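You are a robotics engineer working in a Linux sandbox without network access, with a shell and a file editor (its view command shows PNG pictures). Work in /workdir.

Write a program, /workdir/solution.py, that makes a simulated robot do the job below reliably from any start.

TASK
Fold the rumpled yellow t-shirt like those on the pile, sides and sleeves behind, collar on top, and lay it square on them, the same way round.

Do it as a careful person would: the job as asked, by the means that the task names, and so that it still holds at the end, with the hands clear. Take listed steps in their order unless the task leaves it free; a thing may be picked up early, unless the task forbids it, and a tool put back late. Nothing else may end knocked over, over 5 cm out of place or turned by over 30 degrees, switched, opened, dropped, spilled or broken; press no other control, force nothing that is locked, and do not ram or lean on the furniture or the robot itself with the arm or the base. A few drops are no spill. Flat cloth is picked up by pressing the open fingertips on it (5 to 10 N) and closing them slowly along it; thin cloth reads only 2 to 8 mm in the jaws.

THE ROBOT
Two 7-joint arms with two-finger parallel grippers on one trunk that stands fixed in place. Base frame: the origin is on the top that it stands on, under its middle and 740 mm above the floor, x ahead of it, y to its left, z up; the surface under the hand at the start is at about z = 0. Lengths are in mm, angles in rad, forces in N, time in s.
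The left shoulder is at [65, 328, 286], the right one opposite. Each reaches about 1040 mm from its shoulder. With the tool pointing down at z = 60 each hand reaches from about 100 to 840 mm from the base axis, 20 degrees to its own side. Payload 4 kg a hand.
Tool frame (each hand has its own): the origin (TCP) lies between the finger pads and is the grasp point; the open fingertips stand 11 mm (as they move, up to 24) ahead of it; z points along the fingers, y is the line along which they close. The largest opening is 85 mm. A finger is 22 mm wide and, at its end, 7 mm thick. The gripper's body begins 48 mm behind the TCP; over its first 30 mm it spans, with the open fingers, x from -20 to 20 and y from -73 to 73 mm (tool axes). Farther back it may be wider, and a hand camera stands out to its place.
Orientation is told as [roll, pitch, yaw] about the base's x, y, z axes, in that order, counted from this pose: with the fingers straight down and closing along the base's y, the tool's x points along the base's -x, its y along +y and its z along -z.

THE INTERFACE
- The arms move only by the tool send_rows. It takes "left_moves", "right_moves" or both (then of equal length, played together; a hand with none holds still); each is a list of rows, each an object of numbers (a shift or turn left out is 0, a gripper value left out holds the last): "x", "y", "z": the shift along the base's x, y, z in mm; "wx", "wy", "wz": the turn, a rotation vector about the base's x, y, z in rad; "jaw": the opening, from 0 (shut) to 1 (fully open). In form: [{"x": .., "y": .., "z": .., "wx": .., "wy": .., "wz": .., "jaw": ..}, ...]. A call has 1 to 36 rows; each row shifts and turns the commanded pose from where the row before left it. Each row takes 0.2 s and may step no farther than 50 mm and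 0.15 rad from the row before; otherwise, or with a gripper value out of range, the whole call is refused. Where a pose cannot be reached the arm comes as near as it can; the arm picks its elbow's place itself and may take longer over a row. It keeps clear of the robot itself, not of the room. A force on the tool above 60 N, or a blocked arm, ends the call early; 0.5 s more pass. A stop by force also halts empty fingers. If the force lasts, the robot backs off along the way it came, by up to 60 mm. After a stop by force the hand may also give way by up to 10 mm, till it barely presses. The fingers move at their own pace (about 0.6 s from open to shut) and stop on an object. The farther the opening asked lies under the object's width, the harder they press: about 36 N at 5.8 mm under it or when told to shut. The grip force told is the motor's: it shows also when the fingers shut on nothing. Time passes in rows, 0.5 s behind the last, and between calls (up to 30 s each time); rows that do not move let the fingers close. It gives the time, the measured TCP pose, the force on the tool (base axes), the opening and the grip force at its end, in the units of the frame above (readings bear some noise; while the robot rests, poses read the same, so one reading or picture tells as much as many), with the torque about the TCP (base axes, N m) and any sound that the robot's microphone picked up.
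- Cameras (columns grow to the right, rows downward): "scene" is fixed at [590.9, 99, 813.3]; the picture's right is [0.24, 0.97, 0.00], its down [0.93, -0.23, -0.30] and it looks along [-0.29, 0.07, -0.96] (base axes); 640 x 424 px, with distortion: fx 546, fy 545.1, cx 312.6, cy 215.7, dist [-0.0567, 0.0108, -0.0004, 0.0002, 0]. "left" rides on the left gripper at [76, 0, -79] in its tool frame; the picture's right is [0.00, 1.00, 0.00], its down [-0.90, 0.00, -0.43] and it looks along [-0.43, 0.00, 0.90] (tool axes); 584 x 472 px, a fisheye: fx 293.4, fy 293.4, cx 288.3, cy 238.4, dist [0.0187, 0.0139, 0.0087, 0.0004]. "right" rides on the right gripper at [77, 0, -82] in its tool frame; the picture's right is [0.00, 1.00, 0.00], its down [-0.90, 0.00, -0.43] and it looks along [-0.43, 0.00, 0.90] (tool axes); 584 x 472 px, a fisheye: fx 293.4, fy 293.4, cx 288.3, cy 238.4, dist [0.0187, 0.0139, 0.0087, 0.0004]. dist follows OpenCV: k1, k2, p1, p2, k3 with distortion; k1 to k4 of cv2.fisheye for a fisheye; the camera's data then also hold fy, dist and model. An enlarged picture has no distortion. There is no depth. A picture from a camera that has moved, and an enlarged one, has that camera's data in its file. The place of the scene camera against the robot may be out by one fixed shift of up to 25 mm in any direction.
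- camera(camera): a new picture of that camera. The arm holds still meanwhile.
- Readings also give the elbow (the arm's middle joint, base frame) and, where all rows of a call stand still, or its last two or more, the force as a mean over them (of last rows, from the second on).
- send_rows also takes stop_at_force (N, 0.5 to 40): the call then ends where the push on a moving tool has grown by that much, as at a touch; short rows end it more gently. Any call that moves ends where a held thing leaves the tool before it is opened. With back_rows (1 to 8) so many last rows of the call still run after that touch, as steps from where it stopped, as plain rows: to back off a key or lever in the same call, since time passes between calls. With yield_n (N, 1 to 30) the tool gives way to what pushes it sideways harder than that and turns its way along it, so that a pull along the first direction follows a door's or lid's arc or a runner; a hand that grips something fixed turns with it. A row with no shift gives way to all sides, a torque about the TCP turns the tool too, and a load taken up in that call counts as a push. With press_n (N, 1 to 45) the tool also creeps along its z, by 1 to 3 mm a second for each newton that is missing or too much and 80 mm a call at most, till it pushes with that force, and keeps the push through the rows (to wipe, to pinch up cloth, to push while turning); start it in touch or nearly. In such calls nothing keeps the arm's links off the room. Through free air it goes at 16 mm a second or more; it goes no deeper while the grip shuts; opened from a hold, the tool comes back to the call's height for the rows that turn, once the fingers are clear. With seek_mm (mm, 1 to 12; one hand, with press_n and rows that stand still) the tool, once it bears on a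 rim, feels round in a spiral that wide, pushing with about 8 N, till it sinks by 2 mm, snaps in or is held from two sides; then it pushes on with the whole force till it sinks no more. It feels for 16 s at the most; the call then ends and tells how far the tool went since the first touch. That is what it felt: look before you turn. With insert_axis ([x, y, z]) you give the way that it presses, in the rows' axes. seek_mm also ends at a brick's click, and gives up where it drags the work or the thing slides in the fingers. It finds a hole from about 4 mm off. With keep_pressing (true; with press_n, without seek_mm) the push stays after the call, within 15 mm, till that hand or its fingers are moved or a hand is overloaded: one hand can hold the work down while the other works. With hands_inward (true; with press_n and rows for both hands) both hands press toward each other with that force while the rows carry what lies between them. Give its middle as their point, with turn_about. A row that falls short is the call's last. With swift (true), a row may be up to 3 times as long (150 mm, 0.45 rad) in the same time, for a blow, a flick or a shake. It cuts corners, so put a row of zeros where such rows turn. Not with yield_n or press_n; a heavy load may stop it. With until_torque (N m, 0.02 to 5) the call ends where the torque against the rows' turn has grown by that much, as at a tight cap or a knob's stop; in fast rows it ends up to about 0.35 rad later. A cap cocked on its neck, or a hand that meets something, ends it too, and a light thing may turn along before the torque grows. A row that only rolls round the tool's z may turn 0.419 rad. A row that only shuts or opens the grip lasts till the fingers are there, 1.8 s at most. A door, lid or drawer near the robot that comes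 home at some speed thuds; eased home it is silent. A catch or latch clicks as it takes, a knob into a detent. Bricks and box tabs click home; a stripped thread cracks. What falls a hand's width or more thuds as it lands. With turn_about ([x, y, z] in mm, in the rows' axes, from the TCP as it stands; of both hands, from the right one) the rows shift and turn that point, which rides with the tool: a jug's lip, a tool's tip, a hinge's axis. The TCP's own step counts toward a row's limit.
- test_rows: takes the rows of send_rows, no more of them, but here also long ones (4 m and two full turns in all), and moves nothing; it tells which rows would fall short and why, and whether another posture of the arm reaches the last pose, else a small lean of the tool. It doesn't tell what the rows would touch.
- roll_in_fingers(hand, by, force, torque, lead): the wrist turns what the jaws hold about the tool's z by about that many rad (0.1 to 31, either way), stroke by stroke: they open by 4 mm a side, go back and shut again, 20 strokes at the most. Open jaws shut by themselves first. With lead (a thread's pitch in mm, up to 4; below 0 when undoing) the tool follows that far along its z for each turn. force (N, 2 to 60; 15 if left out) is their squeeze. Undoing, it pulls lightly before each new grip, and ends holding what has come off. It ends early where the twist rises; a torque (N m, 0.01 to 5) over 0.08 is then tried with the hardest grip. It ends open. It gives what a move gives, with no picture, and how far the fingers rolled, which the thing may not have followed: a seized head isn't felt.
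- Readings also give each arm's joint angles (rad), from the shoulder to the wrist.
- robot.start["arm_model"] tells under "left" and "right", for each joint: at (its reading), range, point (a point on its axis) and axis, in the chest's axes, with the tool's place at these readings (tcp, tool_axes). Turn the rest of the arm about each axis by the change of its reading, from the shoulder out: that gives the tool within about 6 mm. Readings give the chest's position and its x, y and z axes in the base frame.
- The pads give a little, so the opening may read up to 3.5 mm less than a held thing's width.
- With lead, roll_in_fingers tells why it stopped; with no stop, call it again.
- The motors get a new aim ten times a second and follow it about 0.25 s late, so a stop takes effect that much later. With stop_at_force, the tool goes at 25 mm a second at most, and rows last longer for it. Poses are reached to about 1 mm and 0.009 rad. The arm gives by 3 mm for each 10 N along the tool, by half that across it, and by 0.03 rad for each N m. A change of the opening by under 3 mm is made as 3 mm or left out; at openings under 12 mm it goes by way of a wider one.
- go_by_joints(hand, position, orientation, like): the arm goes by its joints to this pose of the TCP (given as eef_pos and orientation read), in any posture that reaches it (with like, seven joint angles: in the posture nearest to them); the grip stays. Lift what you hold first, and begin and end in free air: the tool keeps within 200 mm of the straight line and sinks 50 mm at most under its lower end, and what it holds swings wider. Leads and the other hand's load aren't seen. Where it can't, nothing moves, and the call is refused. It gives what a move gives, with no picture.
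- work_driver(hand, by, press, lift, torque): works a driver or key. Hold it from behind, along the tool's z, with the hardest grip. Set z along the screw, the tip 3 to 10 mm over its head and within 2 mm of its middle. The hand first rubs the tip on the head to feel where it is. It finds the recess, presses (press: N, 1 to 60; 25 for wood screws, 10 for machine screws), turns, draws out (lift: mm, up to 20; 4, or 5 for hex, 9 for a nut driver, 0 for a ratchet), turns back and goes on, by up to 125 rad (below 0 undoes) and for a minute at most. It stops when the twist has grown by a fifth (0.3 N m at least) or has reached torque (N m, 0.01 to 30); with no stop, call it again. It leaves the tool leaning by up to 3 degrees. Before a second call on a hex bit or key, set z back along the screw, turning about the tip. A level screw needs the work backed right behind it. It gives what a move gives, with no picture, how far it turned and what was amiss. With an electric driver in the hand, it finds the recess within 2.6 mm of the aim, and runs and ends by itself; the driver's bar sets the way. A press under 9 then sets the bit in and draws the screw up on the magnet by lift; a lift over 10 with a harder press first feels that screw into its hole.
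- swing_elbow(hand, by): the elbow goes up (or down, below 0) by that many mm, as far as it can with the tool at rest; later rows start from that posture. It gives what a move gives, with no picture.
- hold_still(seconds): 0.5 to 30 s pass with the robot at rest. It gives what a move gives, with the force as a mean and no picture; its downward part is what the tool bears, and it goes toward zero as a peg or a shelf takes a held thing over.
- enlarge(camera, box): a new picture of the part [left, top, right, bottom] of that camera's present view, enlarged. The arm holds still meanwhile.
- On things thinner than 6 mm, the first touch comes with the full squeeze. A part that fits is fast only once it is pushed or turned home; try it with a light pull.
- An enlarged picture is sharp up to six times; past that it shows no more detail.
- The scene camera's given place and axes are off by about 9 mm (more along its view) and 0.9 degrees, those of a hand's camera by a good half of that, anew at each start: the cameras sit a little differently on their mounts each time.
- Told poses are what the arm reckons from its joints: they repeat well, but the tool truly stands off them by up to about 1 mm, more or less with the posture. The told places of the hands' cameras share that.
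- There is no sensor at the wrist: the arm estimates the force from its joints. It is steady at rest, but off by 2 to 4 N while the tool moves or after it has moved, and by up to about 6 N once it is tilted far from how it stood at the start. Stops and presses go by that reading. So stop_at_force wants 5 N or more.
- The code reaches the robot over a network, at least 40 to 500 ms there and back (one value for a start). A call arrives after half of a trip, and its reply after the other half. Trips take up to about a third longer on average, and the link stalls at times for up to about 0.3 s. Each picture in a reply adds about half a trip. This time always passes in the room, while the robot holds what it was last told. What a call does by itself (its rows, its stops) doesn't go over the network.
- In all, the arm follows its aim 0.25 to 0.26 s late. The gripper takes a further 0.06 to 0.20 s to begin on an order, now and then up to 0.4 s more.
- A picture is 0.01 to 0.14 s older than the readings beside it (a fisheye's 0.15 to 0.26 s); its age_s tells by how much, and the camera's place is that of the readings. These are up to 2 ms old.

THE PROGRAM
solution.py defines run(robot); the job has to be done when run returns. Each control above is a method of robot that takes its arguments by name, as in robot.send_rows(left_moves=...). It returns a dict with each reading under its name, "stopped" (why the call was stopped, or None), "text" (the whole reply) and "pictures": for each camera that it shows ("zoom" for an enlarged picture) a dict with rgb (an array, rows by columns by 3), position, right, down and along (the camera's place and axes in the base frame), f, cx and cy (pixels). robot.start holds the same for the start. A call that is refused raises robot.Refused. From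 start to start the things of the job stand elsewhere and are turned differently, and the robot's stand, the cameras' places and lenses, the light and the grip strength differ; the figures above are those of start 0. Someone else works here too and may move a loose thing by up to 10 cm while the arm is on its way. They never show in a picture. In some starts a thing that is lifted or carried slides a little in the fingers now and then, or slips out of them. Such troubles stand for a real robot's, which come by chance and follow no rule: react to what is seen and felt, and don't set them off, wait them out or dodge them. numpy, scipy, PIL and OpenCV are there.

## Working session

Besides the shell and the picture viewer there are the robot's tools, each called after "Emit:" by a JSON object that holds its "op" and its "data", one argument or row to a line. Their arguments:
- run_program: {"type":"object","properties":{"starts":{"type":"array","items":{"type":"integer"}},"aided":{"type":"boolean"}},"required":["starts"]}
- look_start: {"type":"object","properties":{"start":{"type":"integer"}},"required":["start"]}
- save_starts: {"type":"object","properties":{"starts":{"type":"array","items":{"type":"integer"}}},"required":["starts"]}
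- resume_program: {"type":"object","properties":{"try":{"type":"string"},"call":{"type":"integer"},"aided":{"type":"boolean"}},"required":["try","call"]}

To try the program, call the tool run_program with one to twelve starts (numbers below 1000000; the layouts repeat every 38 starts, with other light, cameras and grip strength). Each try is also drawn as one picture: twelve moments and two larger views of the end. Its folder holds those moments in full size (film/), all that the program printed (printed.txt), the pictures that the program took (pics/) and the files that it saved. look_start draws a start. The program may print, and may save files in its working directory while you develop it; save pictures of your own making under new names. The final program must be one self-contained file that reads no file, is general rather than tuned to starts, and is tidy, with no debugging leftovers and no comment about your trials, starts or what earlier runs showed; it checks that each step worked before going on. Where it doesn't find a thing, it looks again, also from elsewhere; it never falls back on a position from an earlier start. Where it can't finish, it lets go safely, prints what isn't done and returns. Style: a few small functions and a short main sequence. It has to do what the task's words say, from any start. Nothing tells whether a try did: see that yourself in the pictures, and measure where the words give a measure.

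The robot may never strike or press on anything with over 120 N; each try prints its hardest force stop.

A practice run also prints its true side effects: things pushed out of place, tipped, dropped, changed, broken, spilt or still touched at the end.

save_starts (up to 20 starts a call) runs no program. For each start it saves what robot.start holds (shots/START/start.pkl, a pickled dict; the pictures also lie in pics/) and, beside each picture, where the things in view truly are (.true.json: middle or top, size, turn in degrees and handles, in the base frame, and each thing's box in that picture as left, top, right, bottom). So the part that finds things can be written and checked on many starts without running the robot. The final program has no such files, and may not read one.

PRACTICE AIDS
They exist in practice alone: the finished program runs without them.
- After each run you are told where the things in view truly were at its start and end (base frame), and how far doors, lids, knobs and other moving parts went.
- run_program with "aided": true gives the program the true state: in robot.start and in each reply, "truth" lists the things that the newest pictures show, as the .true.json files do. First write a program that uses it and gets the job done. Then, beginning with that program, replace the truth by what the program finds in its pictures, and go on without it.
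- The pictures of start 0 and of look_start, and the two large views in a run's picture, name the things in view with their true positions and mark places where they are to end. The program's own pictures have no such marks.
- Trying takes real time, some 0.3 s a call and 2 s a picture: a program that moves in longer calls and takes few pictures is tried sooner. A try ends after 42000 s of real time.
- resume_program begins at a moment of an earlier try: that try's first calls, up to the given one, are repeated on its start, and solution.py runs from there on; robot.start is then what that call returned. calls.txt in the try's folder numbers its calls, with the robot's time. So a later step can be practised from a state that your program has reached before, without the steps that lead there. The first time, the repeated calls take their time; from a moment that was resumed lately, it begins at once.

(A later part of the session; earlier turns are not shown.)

```bash
cd /workdir/dev; wc -l *.py; cat mk.py; cat p0_debug.py
```

```text
     4 callno.py
    24 e10.py
    26 e2.py
    38 e3.py
   143 e4.py
   160 e5.py
    42 e6.py
   160 e7.py
   247 e8.py
   123 e9.py
     4 ed.py
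    74 lib0.py
    11 mk.py
    14 mont.py
    54 p0_debug.py
   124 p1_vision.py
   308 p2_motion.py
   162 p3_look.py
   113 p4_plan.py
   371 p5_steps.py
    11 rs.py
  2213 total
import sys,pickle
# mk.py "{start: cfg, ...}"  -> solution.py with a debug lookup of settings by start
cfg=eval(sys.argv[1]) if len(sys.argv)>1 else {}
keys={}
for s,c in cfg.items():
    d=pickle.load(open(f'/workdir/shots/{s}/start.pkl','rb'))
    keys[round(float(d['pictures']['scene']['position'][0]*7+d['pictures']['scene']['position'][1]))]=c
assert len(keys)==len(cfg)
src=''.join(open('/workdir/dev/'+f).read() for f in ('p1_vision.py','p0_debug.py','p2_motion.py','p3_look.py','p4_plan.py','p5_steps.py'))
src+=f"\n\ndef configure(robot):\n    p=robot.start['pictures']['scene']['position']\n    CFG.update({keys}.get(round(float(p[0]*7+p[1])),{{}})); log('cfg', CFG)\n"
open('/workdir/solution.py','w').write(src)
import time as _time  #D
_T0 = _time.time(); _N = [0]; _E = [0]; CFG = {}  #D
def log(*a):  #D
    with open('log.txt', 'a') as f: print(*[np.round(x, 2).tolist() if isinstance(x, (np.ndarray, float)) else x for x in a], file=f)  #D
def show(name, pic, mask=None, marks=(), z=4):  #D
    im = from_above(pic, pic['rgb'], z, cv2.INTER_LINEAR)[..., ::-1].copy()  #D
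    if mask is not None: cv2.drawContours(im, cv2.findContours(mask.astype('u1'), cv2.RETR_EXTERNAL, cv2.CHAIN_APPROX_NONE)[0], -1, (255, 0, 0), 1)  #D
    for m in marks: cv2.circle(im, tuple(int(v) for v in ((np.array(m)[:2] - ORIGIN) / CELL)[::-1]), 3, (0, 0, 255), -1)  #D
    c = np.argwhere(mask).mean(0).astype(int) if mask is not None and mask.any() else np.array([330, 400])  #D
    im = np.pad(im, ((160, 160), (160, 160), (0, 0)))[c[0]:c[0] + 320, c[1]:c[1] + 320][::-1, ::-1]  #D
    _N[0] += 1; cv2.imwrite(f'd{_N[0]:02d}_{name}.png', im)  #D
def truth(tag, r):  #D
    for t in r.get('truth', []):  #D
        log('   TRUE', tag, *[f'{k}={v}' for k, v in t.items() if k not in ('box', 'tilt')])  #D
def show_bench(b, pics):  #D
    im = np.zeros((*SHAPE, 3), 'u1')  #D
    for p in pics[::-1]:  #D
        ok = from_above(p, p['labels'], 0) > 0; im[ok] = from_above(p, p['rgb'], 0, cv2.INTER_LINEAR)[ok][..., ::-1]  #D
    im[abs(b.room_map) < 3] = (0, 0, 255); im[abs(b.pile.distance(GRID)) < 2] = (255, 0, 255)  #D
    h = np.array([[0, 158], [262, 158], [270, 205], [385, 160], [428, 60], [412, 0.]]); h = turned(np.vstack([h, (h * [1, -1])[::-1]]), b.site[2]) + b.site[:2]  #D
    cv2.polylines(im, [((h - ORIGIN) / CELL)[:, ::-1].astype('i4')], True, (255, 0, 0), 2)  #D
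    _N[0] += 1; cv2.imwrite(f'd{_N[0]:02d}_bench.png', im[60:700, 80:720][::-1, ::-1])  #D
def end_pictures(arms, pile):  #D
    pic = arms.picture('left'); u, v = project(pic, np.r_[pile.middle, pile.top][None]); r = pic['f'] * 170 / length(pic['position'] - np.r_[pile.middle, 50])  #D
    box = [int(max(0, u[0] - r)), int(max(0, v[0] - r)), int(min(583, u[0] + r)), int(min(471, v[0] + r))]  #D
    _E[0] += 1; cv2.imwrite(f'z_end{_E[0]}.png', arms.robot.enlarge(camera='left', box=box)['pictures']['zoom']['rgb'][..., ::-1])  #D
    out = unit(pile.middle - arms.arm['right'].foot); side = left_of(pile.up); side = side * np.sign(side @ out); d = unit(side + 0.4 * out)  #D
    if arms.travel({'right': pose(pile.middle - 240 * d, 70, heading(d) + np.pi, 1.1 * d, 1)}):  #D
        pic = arms.picture('right'); u, v = project(pic, np.r_[pile.middle, pile.top][None]); r = pic['f'] * 160 / length(pic['position'] - np.r_[pile.middle, 50])  #D
        box = [int(max(0, u[0] - r)), int(max(0, v[0] - r * 0.55)), int(min(583, u[0] + r)), int(min(471, v[0] + r * 0.55))]  #D
        cv2.imwrite(f'z_side{_E[0]}.png', arms.robot.enlarge(camera='right', box=box)['pictures']['zoom']['rgb'][..., ::-1])  #D
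    arms.travel({})  #D
VARIANTS = [{}]  #D
def configure(robot):  #D
    CFG.update(VARIANTS[variant(robot) % len(VARIANTS)]); log('cfg', CFG)  #D
def resumed(robot):  #D
    R = CFG['resume']; robot.start.update(R['start']); arms = Arms(robot)  #D
    for h in HANDS: arms.camera_error[h][:2] = R[h]; arms.yaw[h] = arms.arm[h].free_yaw(arms.at(h))  #D
    b = Bench.__new__(Bench); b.arms = arms; b.room_map = np.full(SHAPE, 500.); b.pile = arms.pile = p = Pile.__new__(Pile)  #D
    p.middle = np.array(R['pile'][:2]); p.width, p.long, p.top = R['pile'][2:5]; p.up = toward(np.radians(R['pile'][5])); b.check_pile = lambda s: 0  #D
    s = Shirt.__new__(Shirt); s.arms = arms; s.place = np.array(R['half']) / [1, 1, 57.3]; s.see(s.point([320, 0]), 10); s.place = ahead(s.place, s.ends(0)[0])  #D
    stack(b, s)  #D
    with suppress(Trouble): inspect(b, s)  #D
def probe(arms, tag, paths):  #D
    a, b = (arms.at(h)[:3] for h in paths); f = frame_between(np.array([a[:2], b[:2]])); r = arms.robot.camera(camera='scene'); _N[0] += 1  #D
    cv2.imwrite(f'p{_N[0]:02d}_{tag}.png', r['pictures']['scene']['rgb'][..., ::-1]); T = [t for t in r.get('truth', []) if 'yellow' in t['name']]  #D
    if CFG['probe'] > 1: [cv2.imwrite(f'q{_N[0]:02d}_{tag}_{h}.png', arms.robot.camera(camera=h)['pictures'][h]['rgb'][..., ::-1]) for h in HANDS]  #D
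    if not T: T = [t for t in arms.robot.camera(camera='left').get('truth', []) if 'yellow' in t['name']]  #D
    for t in T: log('probe', tag, 'hands z', a[2], b[2], *[[*turned(np.array(p[:2]) - f[:2], -f[2]).round().astype(int).tolist(), int(p[2])] for p in [*t['own_corners'], t['neck'], t['centre']]])  #D
def probed(bench, paths, stroke):  #D
    arms = bench.arms; probe(arms, 'pinched', paths)  #D
    for tag, i, j in (('lifted', 0, 2), ('over', 1, 5), ('touch', 4, 6), ('mid', 5, 7), ('down', 6, 9)):  #D
        follow(arms, {h: p[i:j] for h, p in paths.items()}, 30); probe(arms, tag, paths)  #D
    let_go(arms, paths, stroke); probe(arms, 'free', paths)  #D
```

```bash
cd /workdir/dev; cat p1_vision.py
```

```text
"""Fold the rumpled yellow t-shirt like those on the pile and lay it on them."""
from contextlib import suppress

import cv2
import numpy as np
from scipy import ndimage
from scipy.spatial.transform import Rotation

HANDS = ('left', 'right')
CELL, ORIGIN, SHAPE = 2.0, np.array([-260.0, -800.0]), (740, 800)
GRID = ORIGIN + CELL * np.moveaxis(np.indices(SHAPE), 0, -1)
UNSEEN, OTHER, WOOD, YELLOW, PILE = range(5)


def unit(v):
    return v / (np.linalg.norm(v, axis=-1, keepdims=True) + 1e-9)


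def heading(v):
    return np.arctan2(v[..., 1], v[..., 0])


def toward(angle):
    return np.stack([np.cos(angle), np.sin(angle)], -1)


def left_of(v):
    return np.stack([-v[..., 1], v[..., 0]], -1)


def length(v):
    return np.linalg.norm(v, axis=-1)


def wrap(angle):
    return (angle + np.pi) % (2 * np.pi) - np.pi


def turned(v, angle):
    return v * np.cos(angle)[..., None] + left_of(v) * np.sin(angle)[..., None]


def excess(amount, scale):
    """A cost that is 0 up to a limit and 1 where the limit is passed by scale."""
    return (np.maximum(amount, 0) / scale) ** 2


# ---------------------------------------------------------------- pictures

def project(pic, points):
    """Pixel places of points in the base frame; negative where a point can't be seen."""
    d = points - pic['position']
    x, y, z = d @ pic['right'], d @ pic['down'], d @ pic['along']
    off_axis = np.arctan2(np.hypot(x, y), z)
    scale = off_axis * np.polyval([*pic['dist'][::-1], 1], off_axis ** 2) / (np.hypot(x, y) + 1e-9)
    seen = off_axis < 1.3
    u, v = pic['f'] * x * scale + pic['cx'], pic['fy'] * y * scale + pic['cy']
    return np.where(seen, u, -99).astype('f4'), np.where(seen, v, -99).astype('f4')


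def from_above(pic, image, z, blend=cv2.INTER_NEAREST):
    """An image that goes with the picture, as a map of the level plane at height z."""
    return cv2.remap(image, *project(pic, np.dstack([GRID, np.full(SHAPE, z)])), blend)


def hsv_of(pic):
    return cv2.split(cv2.cvtColor(cv2.GaussianBlur(pic['rgb'].astype('f4') / 255, (0, 0), 0.7), cv2.COLOR_RGB2HSV))


def label(pic):
    """Sort the pixels by colour. Colours count from the table's, which takes out a colour cast."""
    hue, sat, val = hsv_of(pic)
    tint, level = hue + 25 * sat, sat + 0.6 * val
    woody = (hue > 15) & (tint < 52) & (sat > 0.2) & (sat < 0.56) & (level > 0.7)
    if woody.sum() < 500:
        return np.full(hue.shape, UNSEEN, 'u1')
    wood_hue, wood_sat, wood_val, wood_tint, wood_level = (np.median(a[woody]) for a in (hue, sat, val, tint, level))
    labels = np.full(hue.shape, OTHER, 'u1')
    labels[(abs(tint - wood_tint) < 11) & (level > wood_level - 0.19) & (sat < wood_sat + 0.2)] = WOOD
    labels[(hue > 85) & (hue < 250) & (sat > np.interp(val, [0.6, 0.9], [0.2, 0.12])) & (val > 0.2)] = PILE
    vivid = sat > np.interp(val, [0.15, 0.6, 0.85, 0.96], [0.55, 0.33, 0.22, 0.08])
    pale = (val > 1.03 * wood_val) & (hue > wood_hue + 12) & (hue < 100) & (sat > 0.05) & (sat < 0.3) & (hue + 200 * sat < 125)
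    labels[(tint > wood_tint + 9.5) & (hue > wood_hue + 4) & (hue < 72) & vivid | pale | (val > 0.97) & (sat < 0.12)] = YELLOW
    rows, columns = np.indices(hue.shape)
    down, aside = (rows - pic['cy']) / pic['f'], abs(columns - pic['cx']) / pic['f']
    gripper = down > np.where(abs(aside - 0.38) < 0.14, 0.17, 0.3)
    labels[gripper | (np.hypot(down, aside) > 1)] = UNSEEN
    return labels


def blob(mask):
    """The largest patch of a map, with its holes filled."""
    mask = cv2.morphologyEx(mask.astype('u1'), cv2.MORPH_OPEN, np.ones((3, 3), 'u1'))
    count, parts, stats, _ = cv2.connectedComponentsWithStats(mask)
    if count < 2:
        return mask > 0
    return ndimage.binary_fill_holes(parts == 1 + np.argmax(stats[1:, cv2.CC_STAT_AREA]))


def area(mask):
    return mask.sum() * CELL ** 2


def outline(mask):
    """The rim of a patch as points 2 mm apart, counter-clockwise."""
    rim = max(cv2.findContours(mask.astype('u1'), cv2.RETR_EXTERNAL, cv2.CHAIN_APPROX_NONE)[0], key=len)
    rim = ndimage.gaussian_filter1d(ORIGIN + CELL * rim[:, 0, ::-1], 1.0, axis=0, mode='wrap')
    if np.sum(left_of(rim) * np.roll(rim, -1, 0)) < 0:
        rim = rim[::-1]
    rim = np.vstack([rim, rim[:1]])
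    run = np.r_[0, np.cumsum(length(np.diff(rim, axis=0)))]
    at = np.arange(0, run[-1], 2.0)
    return np.column_stack([np.interp(at, run, rim[:, i]) for i in (0, 1)])


def bends(rim, span=12):
    """For each point of a rim, how far it turns there (convex above 0) and the outward direction."""
    before, after = unit(rim - np.roll(rim, span, 0)), unit(np.roll(rim, -span, 0) - rim)
    return wrap(heading(after) - heading(before)), -left_of(unit(before + after))


def corners(rim, least=0.6):
    turn, _ = bends(rim)
    return np.flatnonzero((turn == ndimage.maximum_filter1d(turn, 21, mode='wrap')) & (turn > least))
```

```bash
cd /workdir/dev; cat p2_motion.py
```

```text
# ---------------------------------------------------------------- the arms

TIP = 24
LEAST_SPAN = 262


class Trouble(Exception):
    """A step went wrong; the shirt has to be looked at afresh."""


class Missed(Trouble):
    """A pinch got no cloth, so the shirt lies much as it did."""


class OutOfReach(Exception):
    """The job can't be finished, however often it is begun again."""


def pose(xy, z, yaw=0.0, lean=(0.0, 0.0), jaw=0.0):
    """An aim for a hand's fingertips, or an array of them. lean is the fingers' level direction, as long as their tilt."""
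    xy, lean = np.asarray(xy, float), np.asarray(lean, float)
    return np.stack(np.broadcast_arrays(xy[..., 0], xy[..., 1], z, yaw, lean[..., 0], lean[..., 1], jaw), -1)


def turn_of(aim):
    tilt = np.stack([aim[..., 5], -aim[..., 4], 0 * aim[..., 3]], -1)
    return Rotation.from_rotvec(tilt) * Rotation.from_rotvec(aim[..., 3:4] * [0, 0, 1])


def raised(level, angle):
    """The direction that rises by an angle from a level one."""
    return np.concatenate([unit(level) * np.cos(angle)[..., None], np.sin(angle)[..., None]], -1)


def pointing(aim):
    return raised(aim[..., 4:6], length(aim[..., 4:6]) - np.pi / 2)


def between(a, b, shares):
    return a[..., None, :] + (b - a)[..., None, :] * np.array(shares)[:, None]


class Arm:
    """The build of one arm: what it reaches and where its links then are, with the elbow up."""

    def __init__(self, start, hand):
        model = start['arm_model'][hand]
        joints = np.array(model['point'])
        self.shoulder = np.r_[joints[0, :2], joints[1, 2]] + start['chest position']
        self.foot = self.shoulder[:2]
        self.upper, self.fore, self.hand = length(np.diff([*joints[1::2], model['tcp']], axis=0)) + [0, 0, TIP]

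    def elbow_and_wrist(self, aims):
        wrist = aims[..., :3] - self.hand * pointing(aims)
        out = wrist - self.shoulder
        span = length(out)
        kink = np.arccos(np.clip((span ** 2 + self.upper ** 2 - self.fore ** 2) / (2 * span * self.upper), -1, 1))
        return self.shoulder + self.upper * raised(out[..., :2], np.arcsin(out[..., 2] / span) + kink), wrist

    def shortfall(self, aims):
        """By about how many mm each aim lies beyond what shoulder, elbow and wrist allow."""
        elbow, wrist = self.elbow_and_wrist(aims)
        span = length(wrist - self.shoulder)
        bend = np.arccos(np.clip(np.sum(unit(wrist - elbow) * pointing(aims), -1), -1, 1))
        return np.maximum.reduce([span - (self.upper + self.fore - 17), LEAST_SPAN - span, 300 * (bend - 1.8)])

    def within_reach(self, aims):
        """The aims, each leant from or toward the shoulder as little as reaching it takes."""
        flat = aims.reshape(-1, 7).copy()
        cramped = length(self.elbow_and_wrist(flat)[1] - self.shoulder) < LEAST_SPAN
        step = pose([0, 0], 0, lean=unit(flat[:, :2] - self.foot) * np.where(cramped, -0.015, 0.025)[:, None])
        short = self.shortfall(flat)
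        leaning = np.flatnonzero(short > 0)
        while len(leaning):
            less = self.shortfall(flat[leaning] + step[leaning])
            gain = less < short[leaning] - 0.3
            leaning, less = leaning[gain], less[gain]
            flat[leaning] += step[leaning]
            short[leaning] = less
            leaning = leaning[less > 0]
        return flat.reshape(aims.shape)

    def free_yaw(self, aims):
        """The yaw at which the last joint stands in the middle of its range."""
        return heading(self.elbow_and_wrist(aims)[1][..., :2] - self.foot) + np.pi

    def spine(self, aims):
        """Points along the arm, from the fingers back."""
        elbow, wrist = self.elbow_and_wrist(aims)
        return np.concatenate([between(aims[..., :3], wrist, [0.2, 0.5, 0.75, 1]),
                               between(wrist, elbow, [0.25, 0.5, 0.75, 1]),
                               between(elbow, self.shoulder, [0.25, 0.5, 0.75])], -2)


class Arms:
    """Both arms: their readings, moves through lists of aims, and their cameras."""

    def __init__(self, robot):
        self.robot, self.now = robot, robot.start
        self.arm = {h: Arm(robot.start, h) for h in HANDS}
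        self.posts = np.array([robot.start['chest position'][:2], *(a.foot for a in self.arm.values())])
        self.yaw, self.jaw = dict.fromkeys(HANDS, np.pi), dict.fromkeys(HANDS, 1.0)
        self.camera_error = {h: np.zeros(3) for h in HANDS}
        self.pile = None

    def turn(self, hand):
        return Rotation.from_euler('xyz', self.now[hand + '_orientation'])

    def at(self, hand, shift=(0, 0, 0), z=None, jaw=None):
        """The hand's present pose as an aim, with the given changes."""
        fingers = self.turn(hand).apply([0, 0, -1])
        place = self.now[hand + '_eef_pos'] + TIP * fingers + shift
        aim = pose(place[:2], place[2] if z is None else z, 0, unit(fingers[:2]) * np.arccos(min(-fingers[2], 1)),
                   self.jaw[hand] if jaw is None else jaw)
        aim[3] = self.yaw[hand] + wrap((turn_of(aim).inv() * self.turn(hand)).as_rotvec()[2] - self.yaw[hand])
        return aim

    def span(self):
        return length(self.at('left')[:2] - self.at('right')[:2])

    def holds(self, hand):
        return self.now[hand + '_gripper_width'] > 1.0

    def rows(self, legs, step):
        """Rows that take the hands through the legs, each a dict with an aim for every hand that moves."""
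        last = {h: self.at(h) for h in legs[0]}
        sent, rows = dict(last), {h: [] for h in last}
        for leg in legs:
            fine = np.array([[sent[h], *self.arm[h].within_reach(np.linspace(last[h], leg[h], 41)[1:])] for h in leg])
            change = np.diff(fine, axis=1)
            effort = np.maximum(length(change[..., :3]) / step, (abs(change[..., 3]) + length(change[..., 4:6])) / 0.145)
            done = np.r_[0, np.cumsum(effort.max(0) + 1e-6)]
            marks = np.linspace(0, done[-1], int(done[-1]) + 2)
            for h, path in zip(leg, fine):
                path = np.column_stack([np.interp(marks, done, column) for column in path.T])
                steps = np.hstack([np.diff(path[:, :3] - TIP * pointing(path), axis=0),
                                   (turn_of(path[1:]) * turn_of(path[:-1]).inv()).as_rotvec()])
                rows[h] += [dict(zip(('x', 'y', 'z', 'wx', 'wy', 'wz', 'jaw'), map(float, [*s, leg[h][6]]))) for s in steps]
                sent[h], last[h] = path[-1], leg[h]
        return rows

    def move(self, *legs, step=46, **options):
        """Go through the legs; tells whether the hands got to the end."""
        rows = self.rows(legs, step)
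        for h, aim in legs[-1].items():
            self.jaw[h] = aim[6]
        for first in range(0, len(rows[next(iter(rows))]), 36):
            self.now = self.robot.send_rows(**{h + '_moves': r[first:first + 36] for h, r in rows.items()}, **options)
            self.note(len(rows[next(iter(rows))][first:first + 36]))  #D
            for h in rows:
                self.yaw[h] = self.arm[h].free_yaw(self.at(h))
            if self.now['stopped'] or 'out of reach' in self.now['text']:
                return False
        return True

    def note(self, n=0):  #D
        import inspect; r = self.now  #D
        extra = [l[:230] for l in r['text'].split('\n') if not l.startswith(('left_', 'right_', 'chest', 'time', 'left joints', 'right joints'))]  #D
        log(f"  {inspect.stack()[2].function}[{n}] t={r['time']} r={_time.time() - _T0:.0f}", *[f"{h[0]}:{np.round(r[h + '_eef_pos']).astype(int).tolist()} F{np.round(r[h + '_wrist_force']).astype(int).tolist()} w{r[h + '_gripper_width']} q{r[h + '_joint angles'][2]:.1f},{r[h + '_joint angles'][6]:.1f}" for h in HANDS], *extra)  #D

    def rest_aim(self, hand):
        return pose(self.arm[hand].foot * [1, 1.15] + [330, 0], 376, np.pi, jaw=1)

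    def travel(self, aims):
        """Take the hands to their aims, or to rest; they draw apart on the way, to turn clear of each other."""
        aims = {h: aims.get(h, self.rest_aim(h)) for h in HANDS}
        apart = np.array([0.4, 0.4, 0.4, 0, 0.4, 0.4, 0])
        legs = [{h: aim + apart * (self.rest_aim(h) - aim) for h, aim in end.items()}
                for end in ({h: self.at(h) for h in HANDS}, aims)]
        return self.move(*legs, aims, aims, aims) or self.move(aims, aims, aims)

    def unwind(self):
        """Bring both arms into a posture with the elbow up and the last joint free to turn either way."""
        for hand in HANDS:
            with suppress(self.robot.Refused):
                self.now = self.robot.go_by_joints(hand=hand, position=(self.rest_aim(hand)[:3] + [0, 0, TIP]).tolist(),
                                                   orientation=[0, 0, np.pi], like=[0, 0.3, 0, 1.4, 0, 1.4, 0])
            self.yaw[hand] = np.pi

    def straighten(self):
        """Unwind the arms where an elbow has drifted to the side."""
        if max(abs(self.now[h + '_joint angles'][2]) for h in HANDS) > CFG.get('drift', 0.5):
            self.travel({})
            self.unwind()

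    def picture(self, hand):
        """A labelled picture from the hand's camera, with the robot's own links blanked out."""
        reply = self.robot.camera(camera=hand)
        self.seen = reply  #D
        pic = dict(reply['pictures'][hand])
        pic['position'] = pic['position'] - self.turn(hand).apply(self.camera_error[hand])
        pic['labels'] = label(pic)
        links = [[[*self.posts[0], 0], [*self.posts[0], 600]]]
        for h, arm in self.arm.items():
            joints = [[*arm.foot, 0], arm.shoulder, self.now[h + '_elbow'], arm.elbow_and_wrist(self.at(h))[1]]
            links += zip(joints, joints[1:] + [self.at(h)[:3]] * (h != hand))
        points = np.vstack([np.linspace(a, b, 12) for a, b in links])
        for u, v, far in zip(*project(pic, points), length(points - pic['position'])):
            if u != -99:
                cv2.circle(pic['labels'], (int(u), int(v)), int(pic['f'] * 62 / far), UNSEEN, -1)
        return pic


# ---------------------------------------------------------------- choosing how to move

MOST_ROLL = 2.8
PINCH_HEIGHT = 5


def best_yaws(arm, path, other):
    """The yaws along a path and their cost, with the hand the way round that suits its wrist and the other hand."""
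    free = arm.free_yaw(path)
    off = path[..., 3] - free
    middle = (off.max(-1, keepdims=True) + off.min(-1, keepdims=True)) / 2
    rolls = np.array([off - middle + wrap(middle + flip) for flip in (0, np.pi)])
    twist = rolls - np.clip(rolls, -MOST_ROLL, MOST_ROLL)
    yaws = free + np.clip(rolls - twist[..., :1], -MOST_ROLL, MOST_ROLL)
    cost = excess(abs(twist[..., 0]), 0.5) + excess(abs(twist).max(-1), 0.6) + excess(abs(rolls).max(-1) - 1.2, 2)
    if other is not None:
        gap = (other - path)[..., :2]
        camera = yaws + np.pi - heading(gap)
        cost += excess(100 * np.cos(camera) + 50 * abs(np.sin(camera)) - length(gap) / 2, 8).max(-1)
    return np.where((cost[0] < cost[1])[..., None], *yaws), cost.min(0)


def fitted(arms, wishes):
    """The hands' paths as the arms can follow them, and how awkward that is; under about 3 is easy."""
    paths = {h: arms.arm[h].within_reach(wish) for h, wish in wishes.items()}
    spines = {h: arms.arm[h].spine(path) for h, path in paths.items()}
    cost = 0
    for hand, path in paths.items():
        path[..., 3], yaw_cost = best_yaws(arms.arm[hand], path, next((p for h, p in paths.items() if h != hand), None))
        forced = length(path[..., 4:6] - wishes[hand][..., 4:6])
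        cost += yaw_cost + excess(forced[..., 0], 0.25) + excess(forced[..., -1], 0.6) + excess(forced.max(-1), 1.0)
        cost += excess(arms.arm[hand].shortfall(path).max(-1), 4) + excess(70 - path[..., 0].min(-1), 20)
        to_posts = length(spines[hand][..., None, :2] - arms.posts)
        cost += excess(125 - to_posts[..., 0].min((-1, -2)), 15) + excess(140 - to_posts[..., :3, 1:].min((-1, -2, -3)), 15)
        if arms.pile:
            way = between(path[..., :-1, :3], path[..., 1:, :3], [0, 0.5, 1])
            cost += excess(np.minimum(50 - arms.pile.distance(way[..., :2]), arms.pile.top + 3 - way[..., 2]).max((-1, -2)), 4)
    if len(paths) == 2:
        gaps = length(spines['left'][..., :, None, :] - spines['right'][..., None, :, :]).min(-1)
        apart = length(paths['left'][..., :2] - paths['right'][..., :2])[..., None]
        for wanted, scale in ((175, 14), (260, 90)):
            cost += excess((np.clip(apart - 5, 125, wanted) - gaps).max((-1, -2)), scale)
    return paths, cost


def ways(arms, track):
    """Both ways to share a track's grips out among the hands. A track holds aims by station and by grip."""
    return [fitted(arms, {h: track[..., i, :] for i, h in enumerate(hands[:track.shape[-2]])})
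            for hands in (HANDS, HANDS[::-1])]


def awkward(arms, track):
    return np.minimum(*(cost for _, cost in ways(arms, track)))


def easiest(arms, track):
    return min(ways(arms, track), key=lambda way: way[1])[0]


def placed(track, place):
    """A track given in a frame of its own, in the base frame. A place is x, y and a heading, or an array of them."""
    place = place[..., None, None, :]
    return pose(turned(track[..., :2], place[..., 2]) + place[..., :2], track[..., 2], track[..., 3] + place[..., 2],
                turned(track[..., 4:6], place[..., 2]))


def ahead(place, distance, turn=0.0):
    """The place that lies that far along a place's x, turned by an angle."""
    return np.concatenate([place[..., :2] + toward(place[..., 2]) * distance, place[..., 2:] + turn], -1)


def folding(grips, ends, outs, land, stations=7):
    """A track that takes each grip, pinched along its outward direction, over in an arch to its end."""
    way = ends - grips
    t = np.linspace(0, 1, stations)[:, None]
    z = PINCH_HEIGHT + (land - PINCH_HEIGHT) * t + 0.375 * length(way) * np.sin(np.pi * t)
    return pose(grips + way * (1 - np.cos(np.pi * t[..., None])) / 2, z, heading(outs) + np.pi / 2,
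                -CFG.get('fold_lean', 0.4) * t[..., None] * unit(way))


def carrying(grips, outs, start, end, lay):
    """A track that lifts cloth by grips fixed in a frame, takes the frame from start to end and lays the cloth down
    behind it. lay tells for the last stations how far short of the end they are, their height and their backward lean."""
    start, end = np.broadcast_arrays(start, end)
    end = np.concatenate([end[..., :2], start[..., 2:] + wrap(end[..., 2:] - start[..., 2:])], -1)
    back, z, lean = np.transpose(lay)
    z, lean = np.r_[PINCH_HEIGHT, [z[0] + 15] * 3, z], np.r_[np.array([0, 0, 1 / 3, 2 / 3]) * lean[0], lean]
    places = np.stack([ahead(end, -distance) for distance in back], -2)
    places = np.concatenate([between(start, places[..., 0, :], [0, 0, 1 / 3, 2 / 3]), places], -2)
    held = pose(grips, z[:, None], heading(outs) + np.pi / 2, lean[:, None, None] * [-1, 0])
    return placed(held[:, None], places)[..., 0, :, :]


def shirt_lay(hang, run, lean, spare=0):
    """The stations that lay down cloth of a hanging length, or longer by spare, while the hands go on by run."""
    return [[run + 30 + spare, hang + 6 + spare, 0], [run - 10, hang - 39, 0.2 * lean], [run / 2, hang - run / 2 - 9, 0.6 * lean],
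            [30, hang - run + 21, lean], [0, 8, lean]]


def packet_lay(hang, floor):
    lean, bow, drag = CFG.get('lean', 0.6), CFG.get('bow', 28), CFG.get('drag', 2)
    return [[hang + drag + 22, floor + hang + 30, lean], [hang + drag, floor + hang - 2, lean],
            [0.6 * hang, floor + 0.6 * hang + bow, lean], [28, floor + 20 + bow, lean], [0, floor + CFG.get('high', 24), lean]]
```

```bash
cd /workdir/dev; cat p3_look.py
```

```text
# ---------------------------------------------------------------- looking

LOOK_HEIGHT = 450
SURVEY = np.array([[400.0, 0], [700, 0], [480, 330], [480, -330]])


def look(arms, spot):
    """A picture from each hand, with both pointing at the table beside a spot."""
    spot = np.maximum(spot * max(1, 400 / length(spot)), [250, -330])
    forward = unit(sum(unit(spot - arm.foot) for arm in arms.arm.values()))
    tilt = np.arange(0, 0.9, 0.02)
    views = {}
    for hand, side in zip(HANDS, (130, -130)):
        target = spot + side * left_of(forward)
        out = unit(target - arms.arm[hand].foot)
        aims = pose(target - LOOK_HEIGHT * np.sin(tilt)[:, None] * out, LOOK_HEIGHT * np.cos(tilt),
                    np.pi + heading(forward), tilt[:, None] * out, 1)
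        views[hand] = aims[np.argmin(arms.arm[hand].shortfall(aims))]
    arms.straighten()
    arms.travel(views)
    return [arms.picture(h) for h in HANDS]


def patch(pics, kind, heights, within=True):
    """Where some picture shows that kind of thing at all of the heights, and none shows another kind."""
    maps = np.array([[from_above(p, p['labels'], z) for z in np.atleast_1d(heights)] for p in pics])
    wholes = np.array([[blob((m == kind) & within) for m in views] for views in maps])
    return blob(wholes.all(1).any(0) & ~np.any((maps >= WOOD) & ~wholes, (0, 1)))


def find(arms, kind, spot, z, within=True):
    """Pictures from above the shirt or the pile and its patch; it is sought at the spot, then all over the table."""
    for spot in [spot, *SURVEY]:
        for _ in range(3):
            pics = look(arms, spot)
            mask = patch(pics, kind, z, within)
            if area(mask) < 4000:
                break
            if length(GRID[mask].mean(0) - spot) < 70:
                return pics, mask
            spot = GRID[mask].mean(0)
    raise Trouble('the shirt is not to be seen' if kind == YELLOW else 'the pile is not to be seen')


def calibrate(arms, hand, spot):
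    """Find how the hand's camera sits off its told place: it looks down from one point, turned both ways."""
    foot = arms.arm[hand].foot
    eye = foot + unit(spot - foot) * np.clip(length(spot - foot), 330, 470)
    row, column = ((eye - ORIGIN) / CELL).astype(int)
    seen, turns = [], []
    for yaw in heading(eye - foot) + np.pi + np.array([-1.5, 1.5]):
        arms.travel({hand: pose(eye + 76 * toward(yaw), 396, yaw, jaw=1)})
        pic = arms.picture(hand)
        view = np.log(from_above(pic, pic['rgb'], 0, cv2.INTER_LINEAR)[row - 80:row + 80, column - 80:column + 80] + 10.0)
        seen.append((view - cv2.GaussianBlur(view, (0, 0), 8)).astype('f4'))
        turns.append(arms.turn(hand).as_matrix()[:2, :2])
    match = cv2.matchTemplate(seen[0], seen[1][20:-20, 20:-20], cv2.TM_CCOEFF_NORMED)
    shift = CELL * (np.array(np.unravel_index(match.argmax(), match.shape)) - 20)
    log('calib', hand, np.linalg.solve(turns[0] - turns[1], shift), float(match.max()))  #D
    if match.max() > 0.4:
        arms.camera_error[hand][:2] += np.linalg.solve(turns[0] - turns[1], shift)


def table_room(pics, posts):
    """A map of how far each point lies inside the table's edge."""
    maps = np.array([from_above(p, p['labels'], 0) for p in pics])
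    top = np.sum(maps >= WOOD, 0) > np.sum(maps == OTHER, 0)
    top = blob(cv2.morphologyEx(top.astype('u1'), cv2.MORPH_OPEN, np.ones((15, 15), 'u1')))
    cells = np.vstack([np.argwhere(top), (posts - [60, 0] - ORIGIN) / CELL])
    top = cv2.fillConvexPoly(np.zeros(SHAPE, 'u1'), cv2.convexHull(cells[:, ::-1].astype('i4')), 1)
    return CELL * (ndimage.distance_transform_edt(top) - ndimage.distance_transform_edt(1 - top))


class Pile:
    """The top shirt of the pile: its middle, size and height, and the direction in which its collar lies."""

    def __init__(self, arms, spot, table, z=30):
        pics, mask = find(arms, PILE, spot, z, table)
        tops = []
        for pic in pics:
            hue = hsv_of(pic)[0]
            usual = np.median(from_above(pic, hue, z)[mask])
            tops.append(((pic['labels'] == PILE) & (abs(hue - usual) < 35)).astype('u1'))
        heights = np.arange(20.0, 110, 4)
        pairs = [[(from_above(p, t, z) > 0) & table for p, t in zip(pics, tops)] for z in heights]
        best = np.argmax([(a & b).sum() / max((a | b).sum(), 1) for a, b in pairs])
        points = GRID[blob(pairs[best][0] & pairs[best][1])]
        if len(points) * CELL ** 2 < 15000:
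            raise Trouble('the pile is not clearly to be seen')
        middle, size, angle = cv2.minAreaRect(points.astype('f4'))
        axis = toward(np.radians(angle) + np.pi / 2 * (size[1] > size[0]))
        self.middle, self.width, self.long = np.array(middle), min(size) + 3 * CELL, max(size) + 4 * CELL
        along = (points - self.middle) @ axis
        self.up = axis * np.sign(np.sum(along < along.min() + 20) - np.sum(along > along.max() - 20))
        self.top = heights[best] + 8
        log('pile', self.middle, self.width, self.long, self.top, np.degrees(heading(self.up)))  #D

    def distance(self, points):
        d = points - self.middle
        return np.maximum(abs(d @ self.up) - self.long / 2, abs(d @ left_of(self.up)) - self.width / 2)


class Shirt:
    """The shirt as last seen, in a frame at the middle of its hem: x toward the collar, y across."""

    def __init__(self, arms):
        self.arms, self.place = arms, np.zeros(3)
        self.see(SURVEY[0])

    def see(self, spot=None, z=4):
        self.pics, self.mask = find(self.arms, YELLOW, self.middle if spot is None else spot, z)
        self.middle, self.outline = GRID[self.mask].mean(0), outline(self.mask)
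        name = __import__('inspect').stack()[1].function.strip('_'); show(name, self.pics[0], self.mask, z=np.mean(z)); truth(name, {'truth': [t for t in self.arms.seen.get('truth', []) if 'yellow' in t['name']]})  #D

    @property
    def rim(self):
        return turned(self.outline - self.place[:2], -self.place[2])

    def point(self, local):
        return self.place[:2] + turned(np.asarray(local, float), self.place[2])

    def edges(self, level):
        """The right and the left edge at that distance from the hem."""
        cut = self.rim[abs(self.rim[:, 0] - level) < 4, 1]
        return np.array([cut.min(), cut.max()]) if len(cut) else np.zeros(2)

    def ends(self, across):
        """How far along the cloth begins and ends at that distance from its middle line."""
        cut = self.rim[abs(self.rim[:, 1] - across) < 8, 0]
        return np.array([cut.min(), cut.max()]) if len(cut) else np.zeros(2)

    def find_hem(self, width, room, depth=100):
        """Set the frame at the squarest end of about that width on the table; tells how well it fills a rectangle."""
        points, best = GRID[self.mask], 0
        for up in toward(np.radians(np.arange(0, 360, 1.5))):
            along, across = self.outline @ up, self.outline @ left_of(up)
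            end = across[along < along.min() + depth]
            origin = up * along.min() + left_of(up) * (end.min() + end.max()) / 2
            fill = np.sum(points @ up < along.min() + depth) * CELL ** 2 / (depth * np.ptp(end))
            if abs(np.ptp(end) / width - 1) < 0.15 and room(origin) > 10 and fill > best:
                best, self.place = fill, np.r_[origin, heading(up)]
        log('hem', best, self.place * [1, 1, 57.3], self.edges(100), self.rim[:, 0].max())  #D
        return best

    def align(self, levels, middles):
        """Set the frame's x on a line through the given middles, and its origin on the hem."""
        slope, offset = np.polyfit(levels, middles, 1)
        self.place = np.r_[self.point([0, offset]), self.place[2] + np.arctan(slope)]
        self.place = ahead(self.place, self.rim[abs(self.rim[:, 1]) < 60, 0].min())

    def shows_print(self, z=4):
        """Whether the dark print on the chest, which marks the front, is to be seen."""
        local = turned(GRID - self.place[:2], -self.place[2])
        inside = ndimage.binary_erosion(ndimage.binary_closing(self.mask, iterations=12), iterations=2)
        inside &= (abs(local[..., 1]) < 70) & (abs(local[..., 0] - 270) < 90)
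        pic = max(self.pics, key=lambda p: np.sum(from_above(p, p['labels'], z)[inside] == YELLOW))
        green = from_above(pic, pic['rgb'][..., 1].astype('f4'), z, cv2.INTER_LINEAR)
        dark = inside & (from_above(pic, pic['labels'], z) != YELLOW) & (green < 0.8 * np.median(green[self.mask]))
        log('print', float(area(dark)))  #D
        return area(dark) > 120
```

```bash
cd /workdir/dev; cat p4_plan.py
```

```text
# ---------------------------------------------------------------- where to work

SIDES = np.array([-1.0, 1.0])
OUTWARD = np.outer(SIDES, [0, 1])
BITE = 36
NIP = 14
TAB = 42
INSET = 34


class Bench:
    """The table, the pile, and the site at which the shirt is best spread out and folded."""

    def __init__(self, arms, room, pile):
        self.arms, self.room_map, self.pile = arms, room, pile
        arms.pile = pile
        self.half, self.long = 0.85 * pile.width, 1.92 * pile.long
        self.site = self.best_place(self.flat_room, self.folding_cost)

    def check_pile(self, shirt):
        """Look at the pile again, unless the shirt hides it; if it has been moved, choose a new site."""
        before = self.pile
        if before.distance(GRID[shirt.mask]).min() > 0:
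            self.pile = self.arms.pile = Pile(self.arms, before.middle, self.room_map > 0)
        if length(self.pile.middle - before.middle) > 20:
            self.site = self.best_place(self.flat_room, self.folding_cost)

    def room(self, points):
        cells = np.clip(((points - ORIGIN) / CELL).astype(int), 0, np.array(SHAPE) - 1)
        return self.room_map[cells[..., 0], cells[..., 1]]

    def clear(self, points):
        """Whether cloth at these points can be pinched, away from the table's edge and the pile."""
        return (self.room(points) > 15) & (self.pile.distance(points) > 38)

    def floor(self, points):
        """The height of what cloth lies on at these points."""
        return np.where(self.pile.distance(points) < 25, self.pile.top + 6, 0)

    def crowding(self, place, shape, edge_give, pile_give):
        """How badly a shape, given by its left half in shirt sizes, lies over the table's edge or on other things."""
        half = np.array(shape) * [self.long, self.half]
        points = turned(np.vstack([half, half * [1, -1]]), place[..., 2:]) + place[..., None, :2]
        things = np.vstack([self.arms.posts, self.pile.middle])
        box = np.array([half[:, 0].max() / 2, self.half])
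        gaps = np.minimum((abs(turned(things - place[..., None, :2], -place[..., 2:]) - box * [1, 0]) - box).max(-1),
                          length(points[..., None, :] - things).min(-2))
        return (excess(25 - self.room(points), np.tile(edge_give, 2)).sum(-1)
                + excess(60 - self.pile.distance(points), np.tile(pile_give, 2)).max(-1) + excess(80 - gaps.min(-1), 15))

    def flat_room(self, place):
        shape = [[0, 0], [0, 1], [0.2, 1], [0.4, 1], [0.6, 1], [0.68, 1.25], [0.76, 1.4], [0.88, 1], [1, 0.35]]
        return self.crowding(place, shape, [30, 15, 40, 40, 25, 9, 70, 70, 110], [8, 8, 12, 15, 15, 25, 25, 15, 15])

    def hem_room(self, place):
        shape = [[0, 0], [0, 1.2], [0.2, 1.1], [0.35, 1], [0.45, 1.4], [0.6, 1.4], [0.6, 0.6], [0.6, 0]]
        return self.crowding(place, shape, [30, 12, 40, 50, 110, 130, 50, 14], [15] * 8)

    def best_place(self, room, cost):
        """Search for the place of the hem and the collar's direction with the least crowding and cost."""
        chance = np.random.default_rng(0)
        places = chance.uniform([80, -500, -np.pi], [850, 500, np.pi], (30000, 3))
        to_shoulders = [length(places[:, :2] - arm.foot) for arm in self.arms.arm.values()]
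        places = places[np.argsort(room(places) + excess(np.max(to_shoulders, 0) - 720, 50), kind='stable')[:1000]]
        for spread in (50, 25, 12, 6):
            places = places[np.argsort(room(places) + cost(places))[:12]]
            places = np.vstack([places, chance.normal(np.repeat(places, 20, 0), [spread, spread, spread / 250])])
        total = room(places) + cost(places)
        log('place', places[np.argmin(total)] * [1, 1, 57.3], 'room', float(room(places)[np.argmin(total)]), 'total', float(total.min()))  #D
        return places[np.argmin(total)]

    def open_track(self, start, width, place):
        """The track that lays the shirt, held by its sleeves in the frame start, with its hem at a place."""
        run = CFG.get('run', 0.5) * self.long
        return carrying(OUTWARD * width / 2, OUTWARD, start, ahead(place, run), shirt_lay(0.7 * self.long, run, 0, 65))[..., 1:, :, :]

    def hem_track(self, start, place, width=None):
        """The track that takes the hem's corners, with the frame start between them, and lays the shirt at a place."""
        grips = OUTWARD * (self.half - 0.7 * NIP if width is None else width / 2)
        return carrying(grips, OUTWARD + [1, 0], ahead(start, 0, np.pi), ahead(place, NIP, np.pi),
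                        shirt_lay(self.long - 6, self.long - 6, CFG.get('tilt', 0.2)))

    def packet_track(self, fold, size, face_up=False):
        """The track that takes the packet by its fold, at that frame, and lays it face up on the pile."""
        long, width = size
        tab, depth = CFG.get('tab', TAB), CFG.get('depth', 14)
        grips = OUTWARD * (width / 2 - INSET)
        end = ahead(np.r_[self.pile.middle, heading(-self.pile.up)], long / 2 - tab + CFG.get('shift', 22))
        return carrying(grips, grips * 0 + [-1, 0], ahead(fold, depth, np.pi * face_up), end, packet_lay(long - tab, self.pile.top))

    def folding_cost(self, place, parts=False):
        """How awkward all steps from laying the shirt out to stacking it are at a place."""
        line = self.pile.width / 2
        steps = [self.hem_track(place, place)[..., :3:-1, :, :]]
        for side in SIDES:
            grips = np.array([[30, self.half - BITE], [0.66 * self.long, 1.05 * self.half]]) * [1, side]
            steps.append(placed(folding(grips, grips * [1, -1] + [0, 2 * line * side], grips * 0 + [0, 1], 10, 4), place))
        grips = OUTWARD * (line - INSET) + [BITE, 0]
        steps.append(placed(folding(grips, grips + [0.76 * self.long, 0], grips * 0 + [1, 0], 18, 4), place))
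        steps.append(self.packet_track(ahead(place, self.long - self.pile.long), (self.pile.long, 2 * line)))
        if parts: return [awkward(self.arms, step) for step in steps]  #D
        return sum(awkward(self.arms, step) for step in steps)

    def best_spreading(self, cost):
        """The best place at which to lay the shirt down with its hem free, given what laying it there costs."""
        return self.best_place(self.hem_room, lambda place: cost(place) + self.regrip_cost(place))

    def regrip_cost(self, place):
        """How awkward it is to take the shirt on to the site from a place, if its hem lands a little to either side."""
        places = [ahead(ahead(ahead(place, -20, np.pi / 2), side), 0, -np.pi / 2) for side in (-30, 30)]
        return sum(awkward(self.arms, self.hem_track(start, self.site)[..., :5, :, :]) for start in places) / 2
```

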